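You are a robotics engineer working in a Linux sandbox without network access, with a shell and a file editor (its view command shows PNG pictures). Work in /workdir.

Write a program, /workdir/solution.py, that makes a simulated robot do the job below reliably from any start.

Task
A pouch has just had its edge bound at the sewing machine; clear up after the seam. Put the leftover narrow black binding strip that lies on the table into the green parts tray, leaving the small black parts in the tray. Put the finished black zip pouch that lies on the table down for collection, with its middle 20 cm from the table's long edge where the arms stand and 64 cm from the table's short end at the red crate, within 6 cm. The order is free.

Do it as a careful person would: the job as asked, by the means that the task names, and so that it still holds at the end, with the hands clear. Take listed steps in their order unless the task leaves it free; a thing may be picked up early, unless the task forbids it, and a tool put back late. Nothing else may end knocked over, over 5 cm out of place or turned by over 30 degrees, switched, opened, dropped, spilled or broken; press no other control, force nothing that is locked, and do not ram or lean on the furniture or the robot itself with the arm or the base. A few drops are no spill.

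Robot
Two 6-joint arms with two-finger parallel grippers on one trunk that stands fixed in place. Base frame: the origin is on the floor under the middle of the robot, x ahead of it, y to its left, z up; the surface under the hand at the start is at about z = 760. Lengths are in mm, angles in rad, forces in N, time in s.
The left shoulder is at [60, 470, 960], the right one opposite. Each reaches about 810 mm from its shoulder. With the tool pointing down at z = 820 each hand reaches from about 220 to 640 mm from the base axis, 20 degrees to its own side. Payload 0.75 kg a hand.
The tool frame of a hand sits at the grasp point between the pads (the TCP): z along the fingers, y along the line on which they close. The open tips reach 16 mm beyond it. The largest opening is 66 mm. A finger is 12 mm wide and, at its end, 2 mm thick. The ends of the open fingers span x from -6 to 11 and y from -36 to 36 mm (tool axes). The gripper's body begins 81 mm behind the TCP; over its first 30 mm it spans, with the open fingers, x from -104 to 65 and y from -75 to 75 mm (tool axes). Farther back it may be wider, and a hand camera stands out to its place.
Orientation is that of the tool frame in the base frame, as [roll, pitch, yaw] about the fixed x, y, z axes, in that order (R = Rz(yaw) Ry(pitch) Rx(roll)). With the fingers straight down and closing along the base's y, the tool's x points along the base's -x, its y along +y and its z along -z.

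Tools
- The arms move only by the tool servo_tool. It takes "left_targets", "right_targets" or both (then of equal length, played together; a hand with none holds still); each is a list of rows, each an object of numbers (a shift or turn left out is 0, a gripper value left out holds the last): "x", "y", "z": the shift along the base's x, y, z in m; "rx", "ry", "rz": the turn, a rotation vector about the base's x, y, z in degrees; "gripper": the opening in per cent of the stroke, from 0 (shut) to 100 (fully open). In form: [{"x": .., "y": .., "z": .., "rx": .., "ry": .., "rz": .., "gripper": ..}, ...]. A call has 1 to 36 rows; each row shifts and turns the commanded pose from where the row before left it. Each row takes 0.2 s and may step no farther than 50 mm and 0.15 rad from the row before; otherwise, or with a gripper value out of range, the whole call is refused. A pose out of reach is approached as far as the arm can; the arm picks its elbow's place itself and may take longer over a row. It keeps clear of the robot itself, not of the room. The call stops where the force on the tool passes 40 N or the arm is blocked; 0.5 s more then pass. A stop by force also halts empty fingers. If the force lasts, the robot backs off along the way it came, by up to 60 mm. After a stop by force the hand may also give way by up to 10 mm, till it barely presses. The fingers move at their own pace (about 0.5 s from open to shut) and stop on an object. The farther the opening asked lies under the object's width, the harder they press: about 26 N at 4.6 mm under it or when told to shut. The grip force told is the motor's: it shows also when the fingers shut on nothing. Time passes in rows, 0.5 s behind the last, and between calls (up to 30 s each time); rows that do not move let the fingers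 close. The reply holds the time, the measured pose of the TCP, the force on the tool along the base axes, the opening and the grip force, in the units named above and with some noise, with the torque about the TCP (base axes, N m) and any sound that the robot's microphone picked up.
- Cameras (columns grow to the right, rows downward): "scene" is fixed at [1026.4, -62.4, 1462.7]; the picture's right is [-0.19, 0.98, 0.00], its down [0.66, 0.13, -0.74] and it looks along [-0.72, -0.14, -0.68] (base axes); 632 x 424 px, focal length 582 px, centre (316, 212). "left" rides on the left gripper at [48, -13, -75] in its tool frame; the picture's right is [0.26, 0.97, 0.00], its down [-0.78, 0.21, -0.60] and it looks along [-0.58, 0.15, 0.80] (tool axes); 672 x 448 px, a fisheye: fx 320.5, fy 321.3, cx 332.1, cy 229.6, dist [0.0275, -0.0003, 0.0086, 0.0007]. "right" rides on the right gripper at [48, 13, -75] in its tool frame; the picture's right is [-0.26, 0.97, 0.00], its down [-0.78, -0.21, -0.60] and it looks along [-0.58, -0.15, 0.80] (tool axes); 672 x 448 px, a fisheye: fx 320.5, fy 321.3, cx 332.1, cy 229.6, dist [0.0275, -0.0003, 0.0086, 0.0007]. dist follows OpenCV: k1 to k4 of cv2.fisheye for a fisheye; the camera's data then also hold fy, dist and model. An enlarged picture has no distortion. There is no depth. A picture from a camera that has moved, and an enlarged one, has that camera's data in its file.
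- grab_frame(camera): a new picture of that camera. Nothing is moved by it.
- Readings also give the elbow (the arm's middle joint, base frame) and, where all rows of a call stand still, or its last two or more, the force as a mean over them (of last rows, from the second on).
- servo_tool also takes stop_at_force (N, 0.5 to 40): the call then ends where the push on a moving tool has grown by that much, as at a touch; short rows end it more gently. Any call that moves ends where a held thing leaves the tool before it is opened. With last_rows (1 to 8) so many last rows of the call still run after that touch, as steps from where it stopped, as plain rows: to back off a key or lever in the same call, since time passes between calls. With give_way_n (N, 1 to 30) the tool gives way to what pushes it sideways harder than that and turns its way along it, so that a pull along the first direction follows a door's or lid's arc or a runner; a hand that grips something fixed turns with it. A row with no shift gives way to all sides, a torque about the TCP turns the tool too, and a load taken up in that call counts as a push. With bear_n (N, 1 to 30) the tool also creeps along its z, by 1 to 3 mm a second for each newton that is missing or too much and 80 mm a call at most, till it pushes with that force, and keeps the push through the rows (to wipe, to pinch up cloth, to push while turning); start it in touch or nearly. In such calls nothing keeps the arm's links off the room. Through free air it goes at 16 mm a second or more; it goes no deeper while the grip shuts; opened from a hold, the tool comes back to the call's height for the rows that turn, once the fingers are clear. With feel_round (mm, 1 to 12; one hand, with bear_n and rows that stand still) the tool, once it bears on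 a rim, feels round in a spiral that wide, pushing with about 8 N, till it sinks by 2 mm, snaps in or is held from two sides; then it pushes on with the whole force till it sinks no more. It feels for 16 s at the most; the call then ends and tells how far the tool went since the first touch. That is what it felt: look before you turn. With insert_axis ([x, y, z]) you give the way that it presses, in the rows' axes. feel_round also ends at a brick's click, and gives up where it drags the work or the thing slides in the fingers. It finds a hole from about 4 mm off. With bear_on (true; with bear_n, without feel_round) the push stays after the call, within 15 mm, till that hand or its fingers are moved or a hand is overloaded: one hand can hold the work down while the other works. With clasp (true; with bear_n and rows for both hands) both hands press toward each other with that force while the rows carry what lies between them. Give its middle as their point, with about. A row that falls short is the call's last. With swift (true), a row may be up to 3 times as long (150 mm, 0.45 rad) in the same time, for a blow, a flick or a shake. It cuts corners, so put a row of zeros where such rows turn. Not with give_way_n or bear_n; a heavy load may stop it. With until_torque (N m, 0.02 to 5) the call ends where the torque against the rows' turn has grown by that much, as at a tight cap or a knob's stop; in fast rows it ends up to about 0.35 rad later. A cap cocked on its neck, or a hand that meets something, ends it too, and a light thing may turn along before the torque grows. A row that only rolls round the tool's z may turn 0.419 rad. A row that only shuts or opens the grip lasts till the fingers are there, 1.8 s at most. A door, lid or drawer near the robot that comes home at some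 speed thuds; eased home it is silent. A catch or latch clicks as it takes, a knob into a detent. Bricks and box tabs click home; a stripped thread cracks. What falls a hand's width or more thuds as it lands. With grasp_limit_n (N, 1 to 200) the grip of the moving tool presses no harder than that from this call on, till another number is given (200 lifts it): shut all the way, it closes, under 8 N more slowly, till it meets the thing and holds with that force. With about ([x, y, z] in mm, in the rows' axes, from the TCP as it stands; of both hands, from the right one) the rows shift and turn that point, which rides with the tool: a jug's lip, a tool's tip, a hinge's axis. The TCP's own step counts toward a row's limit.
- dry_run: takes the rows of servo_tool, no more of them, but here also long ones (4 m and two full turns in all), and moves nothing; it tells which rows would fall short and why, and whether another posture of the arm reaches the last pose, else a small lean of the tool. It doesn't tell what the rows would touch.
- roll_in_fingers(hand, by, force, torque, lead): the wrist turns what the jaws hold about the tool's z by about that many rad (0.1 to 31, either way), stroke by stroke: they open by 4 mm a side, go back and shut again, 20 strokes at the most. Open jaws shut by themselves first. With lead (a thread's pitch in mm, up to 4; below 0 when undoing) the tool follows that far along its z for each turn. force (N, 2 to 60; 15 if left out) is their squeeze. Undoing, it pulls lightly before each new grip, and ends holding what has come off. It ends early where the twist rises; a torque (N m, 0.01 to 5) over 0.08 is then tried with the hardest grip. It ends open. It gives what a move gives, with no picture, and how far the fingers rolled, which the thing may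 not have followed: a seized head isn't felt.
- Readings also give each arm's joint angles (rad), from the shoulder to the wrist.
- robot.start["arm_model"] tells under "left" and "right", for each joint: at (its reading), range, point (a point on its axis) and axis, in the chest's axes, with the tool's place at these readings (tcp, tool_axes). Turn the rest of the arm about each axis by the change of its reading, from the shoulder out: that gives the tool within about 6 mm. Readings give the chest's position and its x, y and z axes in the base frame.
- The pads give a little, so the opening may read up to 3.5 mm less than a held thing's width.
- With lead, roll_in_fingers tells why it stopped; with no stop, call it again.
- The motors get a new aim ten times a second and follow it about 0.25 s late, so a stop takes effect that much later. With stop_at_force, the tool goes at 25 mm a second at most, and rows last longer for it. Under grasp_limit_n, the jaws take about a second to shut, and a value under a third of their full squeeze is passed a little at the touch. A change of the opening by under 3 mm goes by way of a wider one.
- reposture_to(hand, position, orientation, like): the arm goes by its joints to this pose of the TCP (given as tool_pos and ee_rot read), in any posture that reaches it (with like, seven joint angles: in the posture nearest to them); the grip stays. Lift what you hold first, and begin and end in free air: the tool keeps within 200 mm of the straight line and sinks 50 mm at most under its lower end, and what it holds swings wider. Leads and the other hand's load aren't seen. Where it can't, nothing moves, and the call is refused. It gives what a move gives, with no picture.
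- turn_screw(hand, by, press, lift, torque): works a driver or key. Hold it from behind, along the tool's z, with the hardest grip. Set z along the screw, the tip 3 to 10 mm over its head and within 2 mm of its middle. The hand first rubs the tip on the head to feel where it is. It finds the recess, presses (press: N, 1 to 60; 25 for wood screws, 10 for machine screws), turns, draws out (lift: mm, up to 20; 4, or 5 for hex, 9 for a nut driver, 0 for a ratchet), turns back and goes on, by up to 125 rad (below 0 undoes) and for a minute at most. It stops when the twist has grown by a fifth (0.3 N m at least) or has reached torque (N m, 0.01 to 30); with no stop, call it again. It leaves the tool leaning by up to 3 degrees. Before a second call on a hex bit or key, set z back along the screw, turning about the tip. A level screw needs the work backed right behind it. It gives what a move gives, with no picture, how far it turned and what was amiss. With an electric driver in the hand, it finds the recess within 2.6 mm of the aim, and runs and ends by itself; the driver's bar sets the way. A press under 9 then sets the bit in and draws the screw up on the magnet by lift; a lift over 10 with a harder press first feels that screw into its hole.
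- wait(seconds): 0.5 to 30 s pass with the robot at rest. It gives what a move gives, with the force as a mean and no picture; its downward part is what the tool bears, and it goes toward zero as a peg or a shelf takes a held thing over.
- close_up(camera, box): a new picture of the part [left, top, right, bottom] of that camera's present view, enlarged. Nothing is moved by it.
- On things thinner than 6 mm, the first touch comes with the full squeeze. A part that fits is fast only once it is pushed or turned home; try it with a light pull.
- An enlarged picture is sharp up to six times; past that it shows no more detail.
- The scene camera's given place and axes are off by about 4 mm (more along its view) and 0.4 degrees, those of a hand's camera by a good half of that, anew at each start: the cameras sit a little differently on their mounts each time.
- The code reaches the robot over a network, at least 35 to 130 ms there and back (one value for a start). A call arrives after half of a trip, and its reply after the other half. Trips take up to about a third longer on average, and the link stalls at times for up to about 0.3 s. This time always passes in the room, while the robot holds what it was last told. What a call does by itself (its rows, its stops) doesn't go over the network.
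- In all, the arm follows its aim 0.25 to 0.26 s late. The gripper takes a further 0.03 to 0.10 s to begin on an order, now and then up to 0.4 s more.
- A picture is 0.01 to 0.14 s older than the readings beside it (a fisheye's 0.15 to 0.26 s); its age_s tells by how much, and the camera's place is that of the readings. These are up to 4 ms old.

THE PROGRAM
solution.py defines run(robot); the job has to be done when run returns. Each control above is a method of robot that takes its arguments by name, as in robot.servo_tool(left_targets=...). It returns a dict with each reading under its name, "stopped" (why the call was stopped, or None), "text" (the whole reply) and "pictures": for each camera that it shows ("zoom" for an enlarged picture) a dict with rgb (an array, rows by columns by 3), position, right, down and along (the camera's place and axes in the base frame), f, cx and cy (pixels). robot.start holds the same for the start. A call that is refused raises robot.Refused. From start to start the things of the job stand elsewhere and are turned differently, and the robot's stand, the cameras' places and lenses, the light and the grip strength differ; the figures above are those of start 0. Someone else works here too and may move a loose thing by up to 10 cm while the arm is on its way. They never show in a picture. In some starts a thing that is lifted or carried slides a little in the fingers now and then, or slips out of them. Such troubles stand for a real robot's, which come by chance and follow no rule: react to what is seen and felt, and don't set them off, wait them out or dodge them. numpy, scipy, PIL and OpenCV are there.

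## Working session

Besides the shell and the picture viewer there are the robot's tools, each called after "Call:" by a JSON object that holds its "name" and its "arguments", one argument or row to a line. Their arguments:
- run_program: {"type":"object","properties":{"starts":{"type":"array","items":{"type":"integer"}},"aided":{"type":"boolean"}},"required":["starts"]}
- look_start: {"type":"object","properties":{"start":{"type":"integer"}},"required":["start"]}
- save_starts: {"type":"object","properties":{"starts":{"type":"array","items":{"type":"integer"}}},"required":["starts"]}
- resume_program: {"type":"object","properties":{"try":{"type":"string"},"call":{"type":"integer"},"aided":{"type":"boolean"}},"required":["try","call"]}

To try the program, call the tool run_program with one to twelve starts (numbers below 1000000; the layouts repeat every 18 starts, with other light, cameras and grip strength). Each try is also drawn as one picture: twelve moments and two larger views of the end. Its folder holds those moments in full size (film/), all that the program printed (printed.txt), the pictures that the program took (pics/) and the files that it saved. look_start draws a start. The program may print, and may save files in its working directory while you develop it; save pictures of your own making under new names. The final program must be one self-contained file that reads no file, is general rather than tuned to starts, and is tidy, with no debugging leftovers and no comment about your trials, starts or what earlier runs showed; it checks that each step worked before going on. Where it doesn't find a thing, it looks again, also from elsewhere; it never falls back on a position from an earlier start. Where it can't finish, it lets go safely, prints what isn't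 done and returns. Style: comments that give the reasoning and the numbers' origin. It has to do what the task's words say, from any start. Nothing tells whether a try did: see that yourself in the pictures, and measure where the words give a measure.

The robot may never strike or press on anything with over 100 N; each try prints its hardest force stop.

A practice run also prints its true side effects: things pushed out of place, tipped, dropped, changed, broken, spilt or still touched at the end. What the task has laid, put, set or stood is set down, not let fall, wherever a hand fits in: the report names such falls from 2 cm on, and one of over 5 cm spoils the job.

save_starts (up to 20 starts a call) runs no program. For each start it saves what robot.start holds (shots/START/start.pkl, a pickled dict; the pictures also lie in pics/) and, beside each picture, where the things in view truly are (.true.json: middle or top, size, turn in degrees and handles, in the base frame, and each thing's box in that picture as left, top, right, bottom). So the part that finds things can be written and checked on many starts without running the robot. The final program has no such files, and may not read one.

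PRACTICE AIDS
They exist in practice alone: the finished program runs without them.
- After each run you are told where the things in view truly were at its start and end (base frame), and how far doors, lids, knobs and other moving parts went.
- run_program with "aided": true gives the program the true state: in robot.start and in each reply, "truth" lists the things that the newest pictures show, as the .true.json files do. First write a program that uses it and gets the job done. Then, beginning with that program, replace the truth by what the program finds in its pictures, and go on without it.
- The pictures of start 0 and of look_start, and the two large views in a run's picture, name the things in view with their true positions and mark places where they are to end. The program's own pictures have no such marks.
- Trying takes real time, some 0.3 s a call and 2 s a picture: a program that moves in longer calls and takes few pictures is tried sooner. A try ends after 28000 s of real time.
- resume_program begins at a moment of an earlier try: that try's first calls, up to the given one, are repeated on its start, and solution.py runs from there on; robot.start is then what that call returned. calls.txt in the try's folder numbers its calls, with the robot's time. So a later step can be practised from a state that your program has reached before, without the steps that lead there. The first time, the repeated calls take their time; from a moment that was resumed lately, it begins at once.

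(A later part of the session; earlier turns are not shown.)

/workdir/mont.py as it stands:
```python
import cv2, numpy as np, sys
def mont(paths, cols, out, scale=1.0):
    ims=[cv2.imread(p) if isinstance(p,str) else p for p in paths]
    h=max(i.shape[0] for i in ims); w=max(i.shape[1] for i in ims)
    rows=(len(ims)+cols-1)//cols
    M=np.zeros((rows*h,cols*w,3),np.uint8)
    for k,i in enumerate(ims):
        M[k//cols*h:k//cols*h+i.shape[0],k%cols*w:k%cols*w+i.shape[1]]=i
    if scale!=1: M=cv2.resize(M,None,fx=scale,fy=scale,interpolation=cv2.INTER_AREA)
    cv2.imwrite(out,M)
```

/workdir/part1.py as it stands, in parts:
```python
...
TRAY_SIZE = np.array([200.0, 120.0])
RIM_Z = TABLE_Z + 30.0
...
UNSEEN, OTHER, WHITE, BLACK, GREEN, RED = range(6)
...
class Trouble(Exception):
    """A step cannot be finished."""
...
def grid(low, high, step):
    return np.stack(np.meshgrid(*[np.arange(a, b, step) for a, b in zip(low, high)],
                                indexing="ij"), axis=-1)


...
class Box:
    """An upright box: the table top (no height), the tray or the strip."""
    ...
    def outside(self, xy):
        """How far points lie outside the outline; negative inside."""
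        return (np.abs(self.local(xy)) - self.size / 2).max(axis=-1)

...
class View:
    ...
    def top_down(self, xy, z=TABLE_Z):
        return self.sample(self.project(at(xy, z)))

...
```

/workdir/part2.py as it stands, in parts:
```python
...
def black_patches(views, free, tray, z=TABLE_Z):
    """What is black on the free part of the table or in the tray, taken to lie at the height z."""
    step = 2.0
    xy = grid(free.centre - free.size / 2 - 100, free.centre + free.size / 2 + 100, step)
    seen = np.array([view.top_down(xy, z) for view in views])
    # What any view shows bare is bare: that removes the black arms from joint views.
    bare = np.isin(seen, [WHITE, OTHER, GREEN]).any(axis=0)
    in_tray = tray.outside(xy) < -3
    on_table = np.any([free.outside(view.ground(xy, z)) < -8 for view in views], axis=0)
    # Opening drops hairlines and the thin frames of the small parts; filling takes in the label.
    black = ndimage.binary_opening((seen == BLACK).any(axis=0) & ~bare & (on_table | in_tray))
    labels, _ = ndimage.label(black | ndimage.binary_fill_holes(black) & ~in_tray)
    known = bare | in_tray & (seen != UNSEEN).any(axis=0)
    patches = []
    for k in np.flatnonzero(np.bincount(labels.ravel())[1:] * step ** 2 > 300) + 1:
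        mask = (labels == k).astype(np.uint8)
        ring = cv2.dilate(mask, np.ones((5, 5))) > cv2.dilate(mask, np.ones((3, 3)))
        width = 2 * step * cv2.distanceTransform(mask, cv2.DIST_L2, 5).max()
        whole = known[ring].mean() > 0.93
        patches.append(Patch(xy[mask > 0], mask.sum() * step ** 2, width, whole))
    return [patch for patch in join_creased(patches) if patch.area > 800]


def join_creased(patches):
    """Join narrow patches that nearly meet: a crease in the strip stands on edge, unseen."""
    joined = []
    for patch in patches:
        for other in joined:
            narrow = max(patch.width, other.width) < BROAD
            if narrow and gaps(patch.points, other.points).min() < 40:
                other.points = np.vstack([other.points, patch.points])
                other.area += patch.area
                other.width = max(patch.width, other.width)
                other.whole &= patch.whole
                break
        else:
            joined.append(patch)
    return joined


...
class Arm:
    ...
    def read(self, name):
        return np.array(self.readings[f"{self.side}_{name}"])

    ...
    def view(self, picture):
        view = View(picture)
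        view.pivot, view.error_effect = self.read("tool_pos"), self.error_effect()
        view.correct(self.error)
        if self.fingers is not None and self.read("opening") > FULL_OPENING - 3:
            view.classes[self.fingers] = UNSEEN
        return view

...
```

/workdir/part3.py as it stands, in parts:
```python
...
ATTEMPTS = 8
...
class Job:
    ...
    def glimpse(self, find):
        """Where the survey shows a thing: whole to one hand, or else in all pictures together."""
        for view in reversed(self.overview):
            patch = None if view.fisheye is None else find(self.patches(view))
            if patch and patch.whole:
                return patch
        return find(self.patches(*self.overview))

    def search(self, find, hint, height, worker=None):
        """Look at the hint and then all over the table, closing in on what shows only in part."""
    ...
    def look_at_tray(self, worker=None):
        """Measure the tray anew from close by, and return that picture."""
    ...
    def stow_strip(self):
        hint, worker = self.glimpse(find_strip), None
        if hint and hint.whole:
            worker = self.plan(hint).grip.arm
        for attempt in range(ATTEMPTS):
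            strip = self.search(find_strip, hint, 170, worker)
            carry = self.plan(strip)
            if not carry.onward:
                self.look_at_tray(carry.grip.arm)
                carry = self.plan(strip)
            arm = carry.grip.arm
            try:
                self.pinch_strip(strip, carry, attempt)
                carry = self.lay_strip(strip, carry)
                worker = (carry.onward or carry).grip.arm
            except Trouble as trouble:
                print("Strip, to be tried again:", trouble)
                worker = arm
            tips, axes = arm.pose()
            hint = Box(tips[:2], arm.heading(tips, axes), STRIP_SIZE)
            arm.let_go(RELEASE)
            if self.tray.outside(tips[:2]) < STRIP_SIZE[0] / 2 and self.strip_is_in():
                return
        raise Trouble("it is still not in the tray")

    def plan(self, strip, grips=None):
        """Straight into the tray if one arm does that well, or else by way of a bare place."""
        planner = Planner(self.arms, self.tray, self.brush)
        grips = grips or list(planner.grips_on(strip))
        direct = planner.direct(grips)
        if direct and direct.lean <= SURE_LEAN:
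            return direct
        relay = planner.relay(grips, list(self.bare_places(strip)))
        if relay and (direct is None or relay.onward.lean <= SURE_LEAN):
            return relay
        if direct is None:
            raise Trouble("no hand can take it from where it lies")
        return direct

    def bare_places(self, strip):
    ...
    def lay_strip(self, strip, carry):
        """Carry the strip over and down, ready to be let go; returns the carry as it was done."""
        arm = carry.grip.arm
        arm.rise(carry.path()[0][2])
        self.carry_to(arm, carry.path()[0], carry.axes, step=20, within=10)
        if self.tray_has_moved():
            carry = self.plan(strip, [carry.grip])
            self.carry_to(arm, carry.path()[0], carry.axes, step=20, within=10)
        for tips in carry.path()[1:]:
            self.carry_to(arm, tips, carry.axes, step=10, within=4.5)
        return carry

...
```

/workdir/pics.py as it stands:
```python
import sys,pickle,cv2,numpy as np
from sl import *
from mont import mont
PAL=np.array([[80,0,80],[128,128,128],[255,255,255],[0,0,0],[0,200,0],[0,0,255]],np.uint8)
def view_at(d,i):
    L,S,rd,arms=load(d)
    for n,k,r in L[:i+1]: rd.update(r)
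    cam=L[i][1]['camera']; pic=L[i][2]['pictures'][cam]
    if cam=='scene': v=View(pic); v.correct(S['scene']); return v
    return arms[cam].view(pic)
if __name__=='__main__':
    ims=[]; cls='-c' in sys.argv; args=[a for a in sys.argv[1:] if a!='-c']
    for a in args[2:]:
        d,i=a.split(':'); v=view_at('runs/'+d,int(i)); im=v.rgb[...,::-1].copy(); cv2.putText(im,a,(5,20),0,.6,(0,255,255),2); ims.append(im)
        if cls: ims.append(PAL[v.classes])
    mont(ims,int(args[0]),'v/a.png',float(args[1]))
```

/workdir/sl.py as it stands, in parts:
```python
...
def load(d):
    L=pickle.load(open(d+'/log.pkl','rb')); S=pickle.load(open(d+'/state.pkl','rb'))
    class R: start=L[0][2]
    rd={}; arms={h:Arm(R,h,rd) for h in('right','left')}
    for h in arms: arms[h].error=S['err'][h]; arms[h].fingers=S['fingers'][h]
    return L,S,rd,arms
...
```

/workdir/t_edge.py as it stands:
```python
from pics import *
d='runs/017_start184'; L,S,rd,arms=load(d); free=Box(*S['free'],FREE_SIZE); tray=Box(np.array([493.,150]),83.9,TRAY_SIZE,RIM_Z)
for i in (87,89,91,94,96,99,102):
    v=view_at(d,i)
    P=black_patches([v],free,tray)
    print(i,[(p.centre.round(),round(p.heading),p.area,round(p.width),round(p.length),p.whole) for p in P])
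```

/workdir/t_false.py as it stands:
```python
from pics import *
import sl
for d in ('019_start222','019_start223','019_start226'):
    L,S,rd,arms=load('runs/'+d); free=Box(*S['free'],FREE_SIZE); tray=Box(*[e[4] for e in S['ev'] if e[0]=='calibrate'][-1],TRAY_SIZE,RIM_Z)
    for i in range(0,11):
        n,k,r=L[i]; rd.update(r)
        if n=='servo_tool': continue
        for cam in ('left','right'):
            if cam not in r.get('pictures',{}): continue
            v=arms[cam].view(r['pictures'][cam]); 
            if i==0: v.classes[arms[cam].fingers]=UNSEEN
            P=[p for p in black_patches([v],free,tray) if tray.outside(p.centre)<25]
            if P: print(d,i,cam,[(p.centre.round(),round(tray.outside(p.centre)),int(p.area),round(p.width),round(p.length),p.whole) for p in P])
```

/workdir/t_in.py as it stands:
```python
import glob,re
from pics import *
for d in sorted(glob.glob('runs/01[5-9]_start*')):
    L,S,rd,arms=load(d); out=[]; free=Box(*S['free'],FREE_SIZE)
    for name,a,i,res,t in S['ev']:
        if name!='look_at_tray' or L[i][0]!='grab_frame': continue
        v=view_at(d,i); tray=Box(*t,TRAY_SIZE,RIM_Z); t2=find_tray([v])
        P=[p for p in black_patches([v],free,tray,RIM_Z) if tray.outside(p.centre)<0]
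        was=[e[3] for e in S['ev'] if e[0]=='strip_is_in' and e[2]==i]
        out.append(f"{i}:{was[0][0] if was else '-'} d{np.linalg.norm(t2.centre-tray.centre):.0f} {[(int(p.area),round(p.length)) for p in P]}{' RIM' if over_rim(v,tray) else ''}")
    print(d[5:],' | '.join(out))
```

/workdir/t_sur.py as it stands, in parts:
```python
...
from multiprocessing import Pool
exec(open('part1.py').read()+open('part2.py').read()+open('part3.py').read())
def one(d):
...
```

View /workdir/v/a.png

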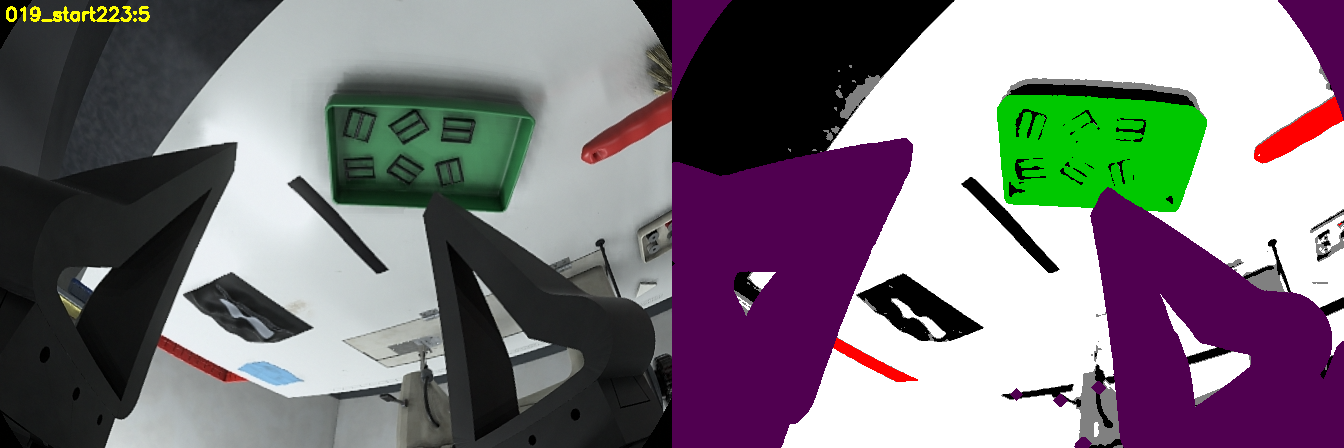

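```bash
cd /workdir && cat > t_shadow.py <<'E'
import glob,re
from pics import *
from multiprocessing import Pool
def one(d):
    try: L,S,rd,arms=load(d)
    except Exception as e: return ''
    if not S.get('ev') or S['free'] is None: return ''
    cal=[e for e in S['ev'] if e[0]=='calibrate']
    if not cal or len(cal[-1])<5: return ''
    tray=Box(*cal[-1][4],TRAY_SIZE,RIM_Z); out=[]
    xy=grid(tray.centre-150,tray.centre+150,2.0); o=tray.outside(xy)
    for i,(n,k,r) in enumerate(L[:56]):
        rd.update(r)
        if n=='servo_tool': continue
        for cam in ('left','right'):
            if cam not in r.get('pictures',{}) or rd[cam+'_opening']<63: continue
            v=arms[cam].view(r['pictures'][cam])
            lab,n_=ndimage.label(ndimage.binary_opening(v.top_down(xy)==BLACK))
            for j in range(1,n_+1):
                m=lab==j
                if m.sum()*4>300 and -8<np.median(o[m])<15 and o[m].max()<35 and o[m].min()>-25: out.append(f'{i}{cam[0]} a{m.sum()*4} {o[m].min():.0f}..{np.percentile(o[m],90):.0f}..{o[m].max():.0f}')
    return d[5:]+' '+' | '.join(out) if out else ''
if __name__=='__main__':
    with Pool(2) as P: print('\n'.join(x for x in P.map(one,sorted(glob.glob('runs/01[2-9]_start*'))) if x))
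E
time python t_shadow.py | cut -c1-200
```

```text
014_start132 0l a744 -2..4..6 | 5l a1112 -3..4..6
014_start133 0l a1048 -5..3..6 | 5l a372 -4..0..1 | 5l a424 -4..1..2 | 36l a708 -12..15..24
015_start150 0l a340 -1..5..6 | 5l a380 0..6..7
015_start160 43l a756 -19..9..13
016_start165 45l a584 -19..27..35
016_start166 52l a452 -7..-1..0
017_start182 0l a456 -3..3..4 | 0r a524 -3..4..5 | 13r a688 -9..-1..4
018_start216 34l a492 -23..2..6
018_start218 13r a484 -10..-3..-2
018_start220 54l a328 -5..2..4
019_start222 0l a668 -3..3..4 | 5l a996 -3..4..6 | 10l a332 -2..3..4 | 13r a844 -3..3..4
019_start223 0l a1924 -3..8..10 | 5l a1856 -4..7..8 | 10l a608 1..9..11 | 43l a1776 -5..6..8 | 45l a1404 -3..6..8 | 48l a980 -5..6..8
019_start226 5l a812 -21..6..10
019_start230 5l a340 -6..8..15
019_start231 46l a332 -1..9..11
real	0m45.705s
user	1m15.943s
sys	0m5.615s
```

```bash
cd /workdir && python - <<'E'
def sub(f,a,b):
    s=open(f).read(); assert s.count(a)==1,(f,a,s.count(a)); open(f,'w').write(s.replace(a,b))
sub('part2.py','''    bare = np.isin(seen, [WHITE, OTHER, GREEN]).any(axis=0)
    in_tray = tray.outside(xy) < -3
''','''    bare = np.isin(seen, [WHITE, OTHER, GREEN]).any(axis=0)
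    # The tray's shadow can be as dark as cloth, from 6 mm inside its outline to 12 mm outside.
    in_tray = tray.outside(xy) < -6
    bare |= (tray.outside(xy) < 12) & ~in_tray
''')
sub('part2.py','''    """Join narrow patches that nearly meet: a crease in the strip stands on edge, unseen."""''','''    """Join narrow patches that nearly meet: the strip is unseen at a crease and over the rim."""''')
sub('part3.py','''        hint, worker = self.glimpse(find_strip), None
        if hint and hint.whole:
            worker = self.plan(hint).grip.arm
        for attempt in range(ATTEMPTS):
            strip = self.search(find_strip, hint, 170, worker)
            carry = self.plan(strip)
            if not carry.onward:
                self.look_at_tray(carry.grip.arm)
                carry = self.plan(strip)
            arm = carry.grip.arm
''','''        hint = self.glimpse(find_strip)
        carry = self.plan(hint) if hint and hint.whole else None
        worker = carry and carry.grip.arm
        for attempt in range(ATTEMPTS):
            strip = self.search(find_strip, hint, 170, worker)
            carry = self.plan(strip)
            if carry is None or not carry.onward:
                self.look_at_tray(carry and carry.grip.arm)
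                carry = self.plan(strip)
            if carry is None:
                raise Trouble("no hand can take it from where it lies")
            arm = carry.grip.arm
''')
sub('part3.py','''            return relay
        if direct is None:
            raise Trouble("no hand can take it from where it lies")
        return direct
''','''            return relay
        return direct
''')
sub('part3.py','''            carry = self.plan(strip, [carry.grip])
''','''            carry = self.plan(strip, [carry.grip])
            if carry is None:
                raise Trouble("the tray has been moved out of this hand's reach")
''')
E
python t_false.py; python t_in.py | cut -c1-150 | sed 's/ d[0-9]*//g'; python t_edge.py | cut -c1-170 | sed -n '4p;6p'
```

```text
015_start144 15:- [] | 49:T [(2960, 166)]
015_start148 45:F [] | 49:- [] | 89:T [(3120, 179)]
015_start150 49:F [] | 53:- [] | 88:T [(2692, 178)]
015_start151 45:F [] | 50:- [] | 81:T [(2296, 153)]
015_start154 15:- [] | 53:T [(2788, 173)]
015_start156 42:F [] | 46:- [] | 79:T [(2848, 156)]
015_start160 43:F [] | 47:- [] | 79:T [(3540, 192)]
016_start162 15:- [] | 36:- [] | 68:T [(2864, 162)]
016_start163 16:- [] | 37:F [] RIM | 70:- [] | 105:T [(2520, 177)]
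016_start165 15:- [] | 23:F [] | 28:- [] | 59:T [(3000, 175)]
016_start166 44:F [] | 48:- [] | 82:F [(2520, 186)] RIM
016_start167 15:- [] | 59:T [(3176, 164)]
016_start170 15:- [] | 50:F [(3216, 206)] RIM | 64:F [(3124, 201)] RIM | 90:- [] | 123:T [(2616, 164)]
016_start171 44:F [] | 49:- [] | 68:F [(2796, 162)] RIM | 94:F [] | 98:- [] | 136:T [(2644, 168)]
016_start175 15:- [] | 53:F [(3276, 170)] RIM
017_start181 16:- [] | 38:F [] | 72:- [] | 107:T [(2740, 176)]
017_start182 42:- [] | 72:T [(2728, 175)]
017_start184 44:F [] | 48:- [] | 87:F [] RIM
018_start216 15:- [] | 50:T [(3012, 165)]
018_start217 16:- [] | 50:T [(2920, 170)]
018_start218 43:- [] | 72:T [(2628, 170)]
018_start219 15:- [] | 46:T [(3020, 174)]
018_start220 45:F [] | 49:- [] | 83:T [(2868, 176)]
018_start221 15:- [] | 49:T [(2352, 163)]
019_start222 44:F [] | 48:- [] | 81:T [(3392, 188)]
019_start223 40:F [] | 45:- [] | 78:T [(2576, 154)]
019_start224 15:- [] | 50:T [(2824, 164)]
019_start225 43:F [] | 47:- [] | 80:T [(2800, 175)]
019_start226 16:- [] | 49:T [(4080, 188)]
019_start227 43:F [] | 48:- [] | 83:T [(2532, 169)]
019_start228 46:F [] | 51:- [] | 84:T [(2804, 150)]
019_start229 15:- [] | 47:T [(2644, 151)]
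019_start230 41:F [] | 45:- [] | 85:T [(2860, 174)]
019_start231 42:- [] | 73:T [(2856, 174)]
019_start232 41:F [] | 45:- [] | 78:T [(2572, 174)]
019_start233 46:- [] | 78:T [(2828, 184)]
94 [(array([ 507., -351.]), 102, np.float64(16808.0), 86, 213, np.False_), (array([522., 223.]), 68, np.float64(1368.0), 13, 169, np.True_)]
99 []
```

```bash
cd /workdir && cat part1.py part2.py part3.py dbg.py faults.py > solution.py && python -c "import ast;ast.parse(open('solution.py').read())" && echo ok
```

```text
ok
```

Call:
{"name": "run_program", "arguments": {
  "starts": [185,188,189],
  "aided": true
}}

```text
start 185: the program ran to its end; ended at 119 s after 82 calls; force stops 0; side effects: none; picture: runs/020_start185/film.png
truly, at the start (base frame, mm): binding strip at the needle middle [548.0, -119.0, 761.0]; green parts tray middle [475.0, 11.0, 775.0], turned -15.0 degrees; pouch at the needle middle [620.0, -440.0, 766.0]; table back strip top [432.0, -130.0, 760.0], turned 90.0 degrees; black strap slider middle [439.0, -6.0, 766.0], turned -15.0 degrees; black strap slider middle [453.0, 44.0, 766.0], turned 96.0 degrees; black strap slider middle [487.0, -19.0, 766.0], turned 22.0 degrees; black strap slider middle [536.0, -33.0, 766.0], turned 59.0 degrees; black strap slider middle [501.0, 31.0, 766.0], turned 133.0 degrees; black strap slider middle [549.0, 18.0, 766.0], turned 170.0 degrees; hand brush middle [354.0, 309.0, 799.0], turned 90.0 degrees
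truly, at the end (base frame, mm): binding strip at the needle middle [474.0, 13.0, 772.0]; green parts tray middle [475.0, 11.0, 775.0], turned -15.0 degrees; pouch at the needle middle [485.0, -182.0, 765.0]; table back strip top [432.0, -130.0, 760.0], turned 90.0 degrees; hand brush middle [354.0, 309.0, 799.0], turned 90.0 degrees; red thread cone middle [660.0, 365.0, 890.0], turned 90.0 degrees
truly, parts that move: presser foot lifter turns from 0 (shut) to 85 (open) degrees: 84.5 at the start, 84.5 to 84.5 on the way, 84.5 at the end; needle lamp switch turns from -40 (shut) to 40 (open) degrees: -40 at the start, -40 to -40 on the way, -40 at the end; bobbin cover plate slides from 0 (shut) to 58 (open) mm: 0 at the start, 0 to 0 on the way, 0 at the end; bobbin winder spindle turns from 0 (shut) to 360 (open) degrees: 0 at the start, 0 to 0 on the way, 0 at the end; bobbin winder latch turns from -35 (shut) to 10 (open) degrees: -35 at the start, -35 to -35 on the way, -35 at the end; presser foot slides from 0 (shut) to 14 (open) mm: 11.7 at the start, 11.7 to 11.7 on the way, 11.7 at the end; needle bar slides from -1 (shut) to 34 (open) mm: 0 at the start, 0 to 0 on the way, 0 at the end; foot pressure knob turns from -180 (shut) to 180 (open) degrees: 0 at the start, 0 to 0 on the way, 0 at the end

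start 188: the program ran to its end; ended at 185 s after 144 calls; force stops 0; side effects: none; picture: runs/020_start188/film.png
truly, at the start (base frame, mm): binding strip at the needle middle [548.0, -119.0, 761.0]; green parts tray middle [408.0, 27.0, 775.0], turned -147.0 degrees; pouch at the needle middle [620.0, -440.0, 766.0]; table back strip top [432.0, -130.0, 760.0], turned 90.0 degrees; black strap slider middle [377.0, 38.0, 766.0], turned -110.0 degrees; black strap slider middle [335.0, 11.0, 766.0], turned -73.0 degrees; black strap slider middle [419.0, 65.0, 766.0], turned -147.0 degrees; black strap slider middle [405.0, -6.0, 766.0], turned 1.0 degrees; black strap slider middle [363.0, -33.0, 766.0], turned 38.0 degrees; black strap slider middle [447.0, 21.0, 766.0], turned -36.0 degrees; hand brush middle [328.0, 309.0, 799.0], turned 90.0 degrees; red thread cone middle [660.0, 365.0, 890.0], turned 90.0 degrees
truly, at the end (base frame, mm): binding strip at the needle middle [396.0, 46.0, 773.0]; green parts tray middle [408.0, 27.0, 775.0], turned -147.0 degrees; pouch at the needle middle [491.0, -187.0, 765.0]; table back strip top [432.0, -130.0, 760.0], turned 90.0 degrees; hand brush middle [328.0, 309.0, 799.0], turned 90.0 degrees; red thread cone middle [660.0, 365.0, 890.0], turned 90.0 degrees; black strap slider middle [419.0, 66.0, 766.0], turned -149.0 degrees
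truly, parts that move: presser foot lifter turns from 0 (shut) to 85 (open) degrees: 84.5 at the start, 84.5 to 84.5 on the way, 84.5 at the end; presser foot slides from 0 (shut) to 14 (open) mm: 11.7 at the start, 11.7 to 11.7 on the way, 11.7 at the end; foot pressure knob turns from -180 (shut) to 180 (open) degrees: 0 at the start, 0 to 0 on the way, 0 at the end; walking foot slides from -10 (shut) to 10 (open) mm: 0 at the start, 0 to 0 on the way, 0 at the end; bobbin cover plate slides from 0 (shut) to 58 (open) mm: 0 at the start, 0 to 0 on the way, 0 at the end; needle bar slides from -1 (shut) to 34 (open) mm: 0 at the start, 0 to 0 on the way, 0 at the end

start 189: the program ran to its end; ended at 227 s after 163 calls; force stops 0; side effects: none; picture: runs/020_start189/film.png
truly, at the start (base frame, mm): binding strip at the needle middle [498.0, -119.0, 761.0]; green parts tray middle [412.0, 116.0, 775.0], turned 11.0 degrees; pouch at the needle middle [570.0, -440.0, 766.0]; table back strip top [382.0, -130.0, 760.0], turned 90.0 degrees; black strap slider middle [378.0, 136.0, 766.0], turned 122.0 degrees; black strap slider middle [387.0, 85.0, 766.0], turned 11.0 degrees; black strap slider middle [427.0, 146.0, 766.0], turned 159.0 degrees; black strap slider middle [437.0, 94.0, 766.0], turned 48.0 degrees; black strap slider middle [476.0, 155.0, 766.0], turned -164.0 degrees; black strap slider middle [486.0, 104.0, 766.0], turned 85.0 degrees; hand brush middle [382.0, 424.0, 799.0], turned 90.0 degrees; red thread cone middle [610.0, 365.0, 890.0], turned 90.0 degrees
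truly, at the end (base frame, mm): binding strip at the needle middle [409.0, 125.0, 772.0]; green parts tray middle [412.0, 116.0, 775.0], turned 11.0 degrees; pouch at the needle middle [437.0, -192.0, 766.0]; table back strip top [382.0, -130.0, 760.0], turned 90.0 degrees; hand brush middle [382.0, 424.0, 799.0], turned 90.0 degrees; red thread cone middle [610.0, 365.0, 890.0], turned 90.0 degrees; black strap slider middle [378.0, 136.0, 766.0], turned 122.0 degrees; black strap slider middle [427.0, 146.0, 766.0], turned 159.0 degrees; black strap slider middle [476.0, 155.0, 766.0], turned -164.0 degrees; black strap slider middle [387.0, 85.0, 766.0], turned 11.0 degrees; black strap slider middle [437.0, 94.0, 766.0], turned 48.0 degrees; black strap slider middle [486.0, 104.0, 766.0], turned 85.0 degrees
truly, parts that move: bobbin winder latch turns from -35 (shut) to 10 (open) degrees: -35 at the start, -35 to -35 on the way, -35 at the end; bobbin winder spindle turns from 0 (shut) to 360 (open) degrees: 0 at the start, 0 to 0 on the way, 0 at the end; presser foot lifter turns from 0 (shut) to 85 (open) degrees: 84.5 at the start, 84.5 to 84.5 on the way, 84.5 at the end; foot pressure knob turns from -180 (shut) to 180 (open) degrees: 0 at the start, 0 to 0 on the way, 0 at the end; presser foot slides from 0 (shut) to 14 (open) mm: 11.7 at the start, 11.7 to 11.7 on the way, 11.7 at the end; needle lamp switch turns from -40 (shut) to 40 (open) degrees: -40 at the start, -40 to -40 on the way, -40 at the end; bobbin cover plate slides from 0 (shut) to 58 (open) mm: 0 at the start, 0 to 0 on the way, 0 at the end; needle bar slides from -1 (shut) to 34 (open) mm: 0 at the start, 0 to 0 on the way, 0 at the end
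Strip, to be tried again: it has slipped out of the fingers
```

```bash
cd /workdir && python summ.py 020; grep -h FAULT runs/020*/notes.txt; python - <<'E'
import ast,re,collections
src=open('part1.py').read()+open('part2.py').read()+open('part3.py').read()
t=ast.parse(src); defs=set()
for n in ast.walk(t):
    if isinstance(n,(ast.FunctionDef,ast.ClassDef)): defs.add(n.name)
    if isinstance(n,ast.Name) and isinstance(n.ctx,ast.Store): defs.add(n.id)
    if isinstance(n,ast.Attribute) and isinstance(n.ctx,ast.Store): defs.add(n.attr)
    if isinstance(n,ast.arg): defs.add(n.arg)
    if isinstance(n,ast.alias): defs.add(n.asname or n.name)
use={n.id for n in ast.walk(t) if isinstance(n,ast.Name) and isinstance(n.ctx,ast.Load)}|{n.attr for n in ast.walk(t) if isinstance(n,ast.Attribute) and isinstance(n.ctx,ast.Load)}
print('unused',sorted(defs-use))
for f in ast.walk(t):
    if isinstance(f,ast.FunctionDef):
        st={n.id for n in ast.walk(f) if isinstance(n,ast.Name) and isinstance(n.ctx,ast.Store)}|{a.arg for a in f.args.args}
        ld={n.id for n in ast.walk(f) if isinstance(n,ast.Name) and isinstance(n.ctx,ast.Load)}
        if st-ld-{'_'}: print(f.name,st-ld-{'_'})
print([ (i,len(l)) for i,l in enumerate(src.split('\n'),1) if len(l)>100], src.count('\n'))
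print(re.findall(r'(?im)^.*\b(trial|run \d|start \d|earlier|debug|layout|practice|seed)\b.*$',src))
E
```

```text
185 L5:
  [28] r s0,h-5,l15,16,to tray open 1.7 TRAYMOVED hang [-103   -6  -32] [ 63  23 -40] end [-96 -10 764] [ 95  14 769] top 781 o1.7 in=True
  [68] pouch open 4.5 off [-15.  18.] top 789 stops []
188 L8:
  [26] r s0,h-7,l20,0,to tray open 1.8 hang [-64  -3 -31] [109  35 -21] end [-60  -3 764] [132  23 796] top 796 o1.8 in=False
  [59] r s-20,Th37,l25,0,to table open 1.5
  [92] r s0,h5,l20,0,to tray open 1.8 hang [-93  20 -18] [ 75  22 -47] end [-96  24 768] [ 96  22 764] top 780 o1.8 in=True
  [130] pouch open 3.7 off [-9. 13.] top 790 stops []
189 L9:
  [26] r s0,h-6,l0,8,to table open 2.0 in=False
  [60] l s0,h-4,l0,0,to tray open 1.4
   lay_strip RAISED Trouble('it has slipped out of the fingers') end [-125  -15  792] [ 70 -30 769] top 794 o0.0 in=False
  [79] l s0,Th3,l5,0,to table open 2.0 in=False
  [111] l s0,h-5,l0,0,to tray open 1.9 hang [-108   15  -19] [ 65  15 -38] end [-96  10 764] [ 96   8 766] top 783 o1.9 in=True
  [149] pouch open 9.3 off [-13.   8.] top 793 stops []
[28] FAULT tmove
[26] FAULT along38
[62] FAULT drop.75b
unused ['_', '__init__', 'run']
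[] 1171
[]
```

```bash
cd /workdir && cat part1.py part2.py part3.py > solution.py && python -c "import ast;ast.parse(open('solution.py').read())" && grep -c "" solution.py && grep -nE "open\(|pickle|truth|import " solution.py; md5sum solution.py
```

```text
1171
7:import functools
8:import itertools
9:from dataclasses import dataclass, replace
11:import cv2
12:import numpy as np
13:from scipy import ndimage
14:from scipy.optimize import least_squares
15:from scipy.spatial.transform import Rotation
55c38155fdb094a214f9102869c15fca  solution.py
```

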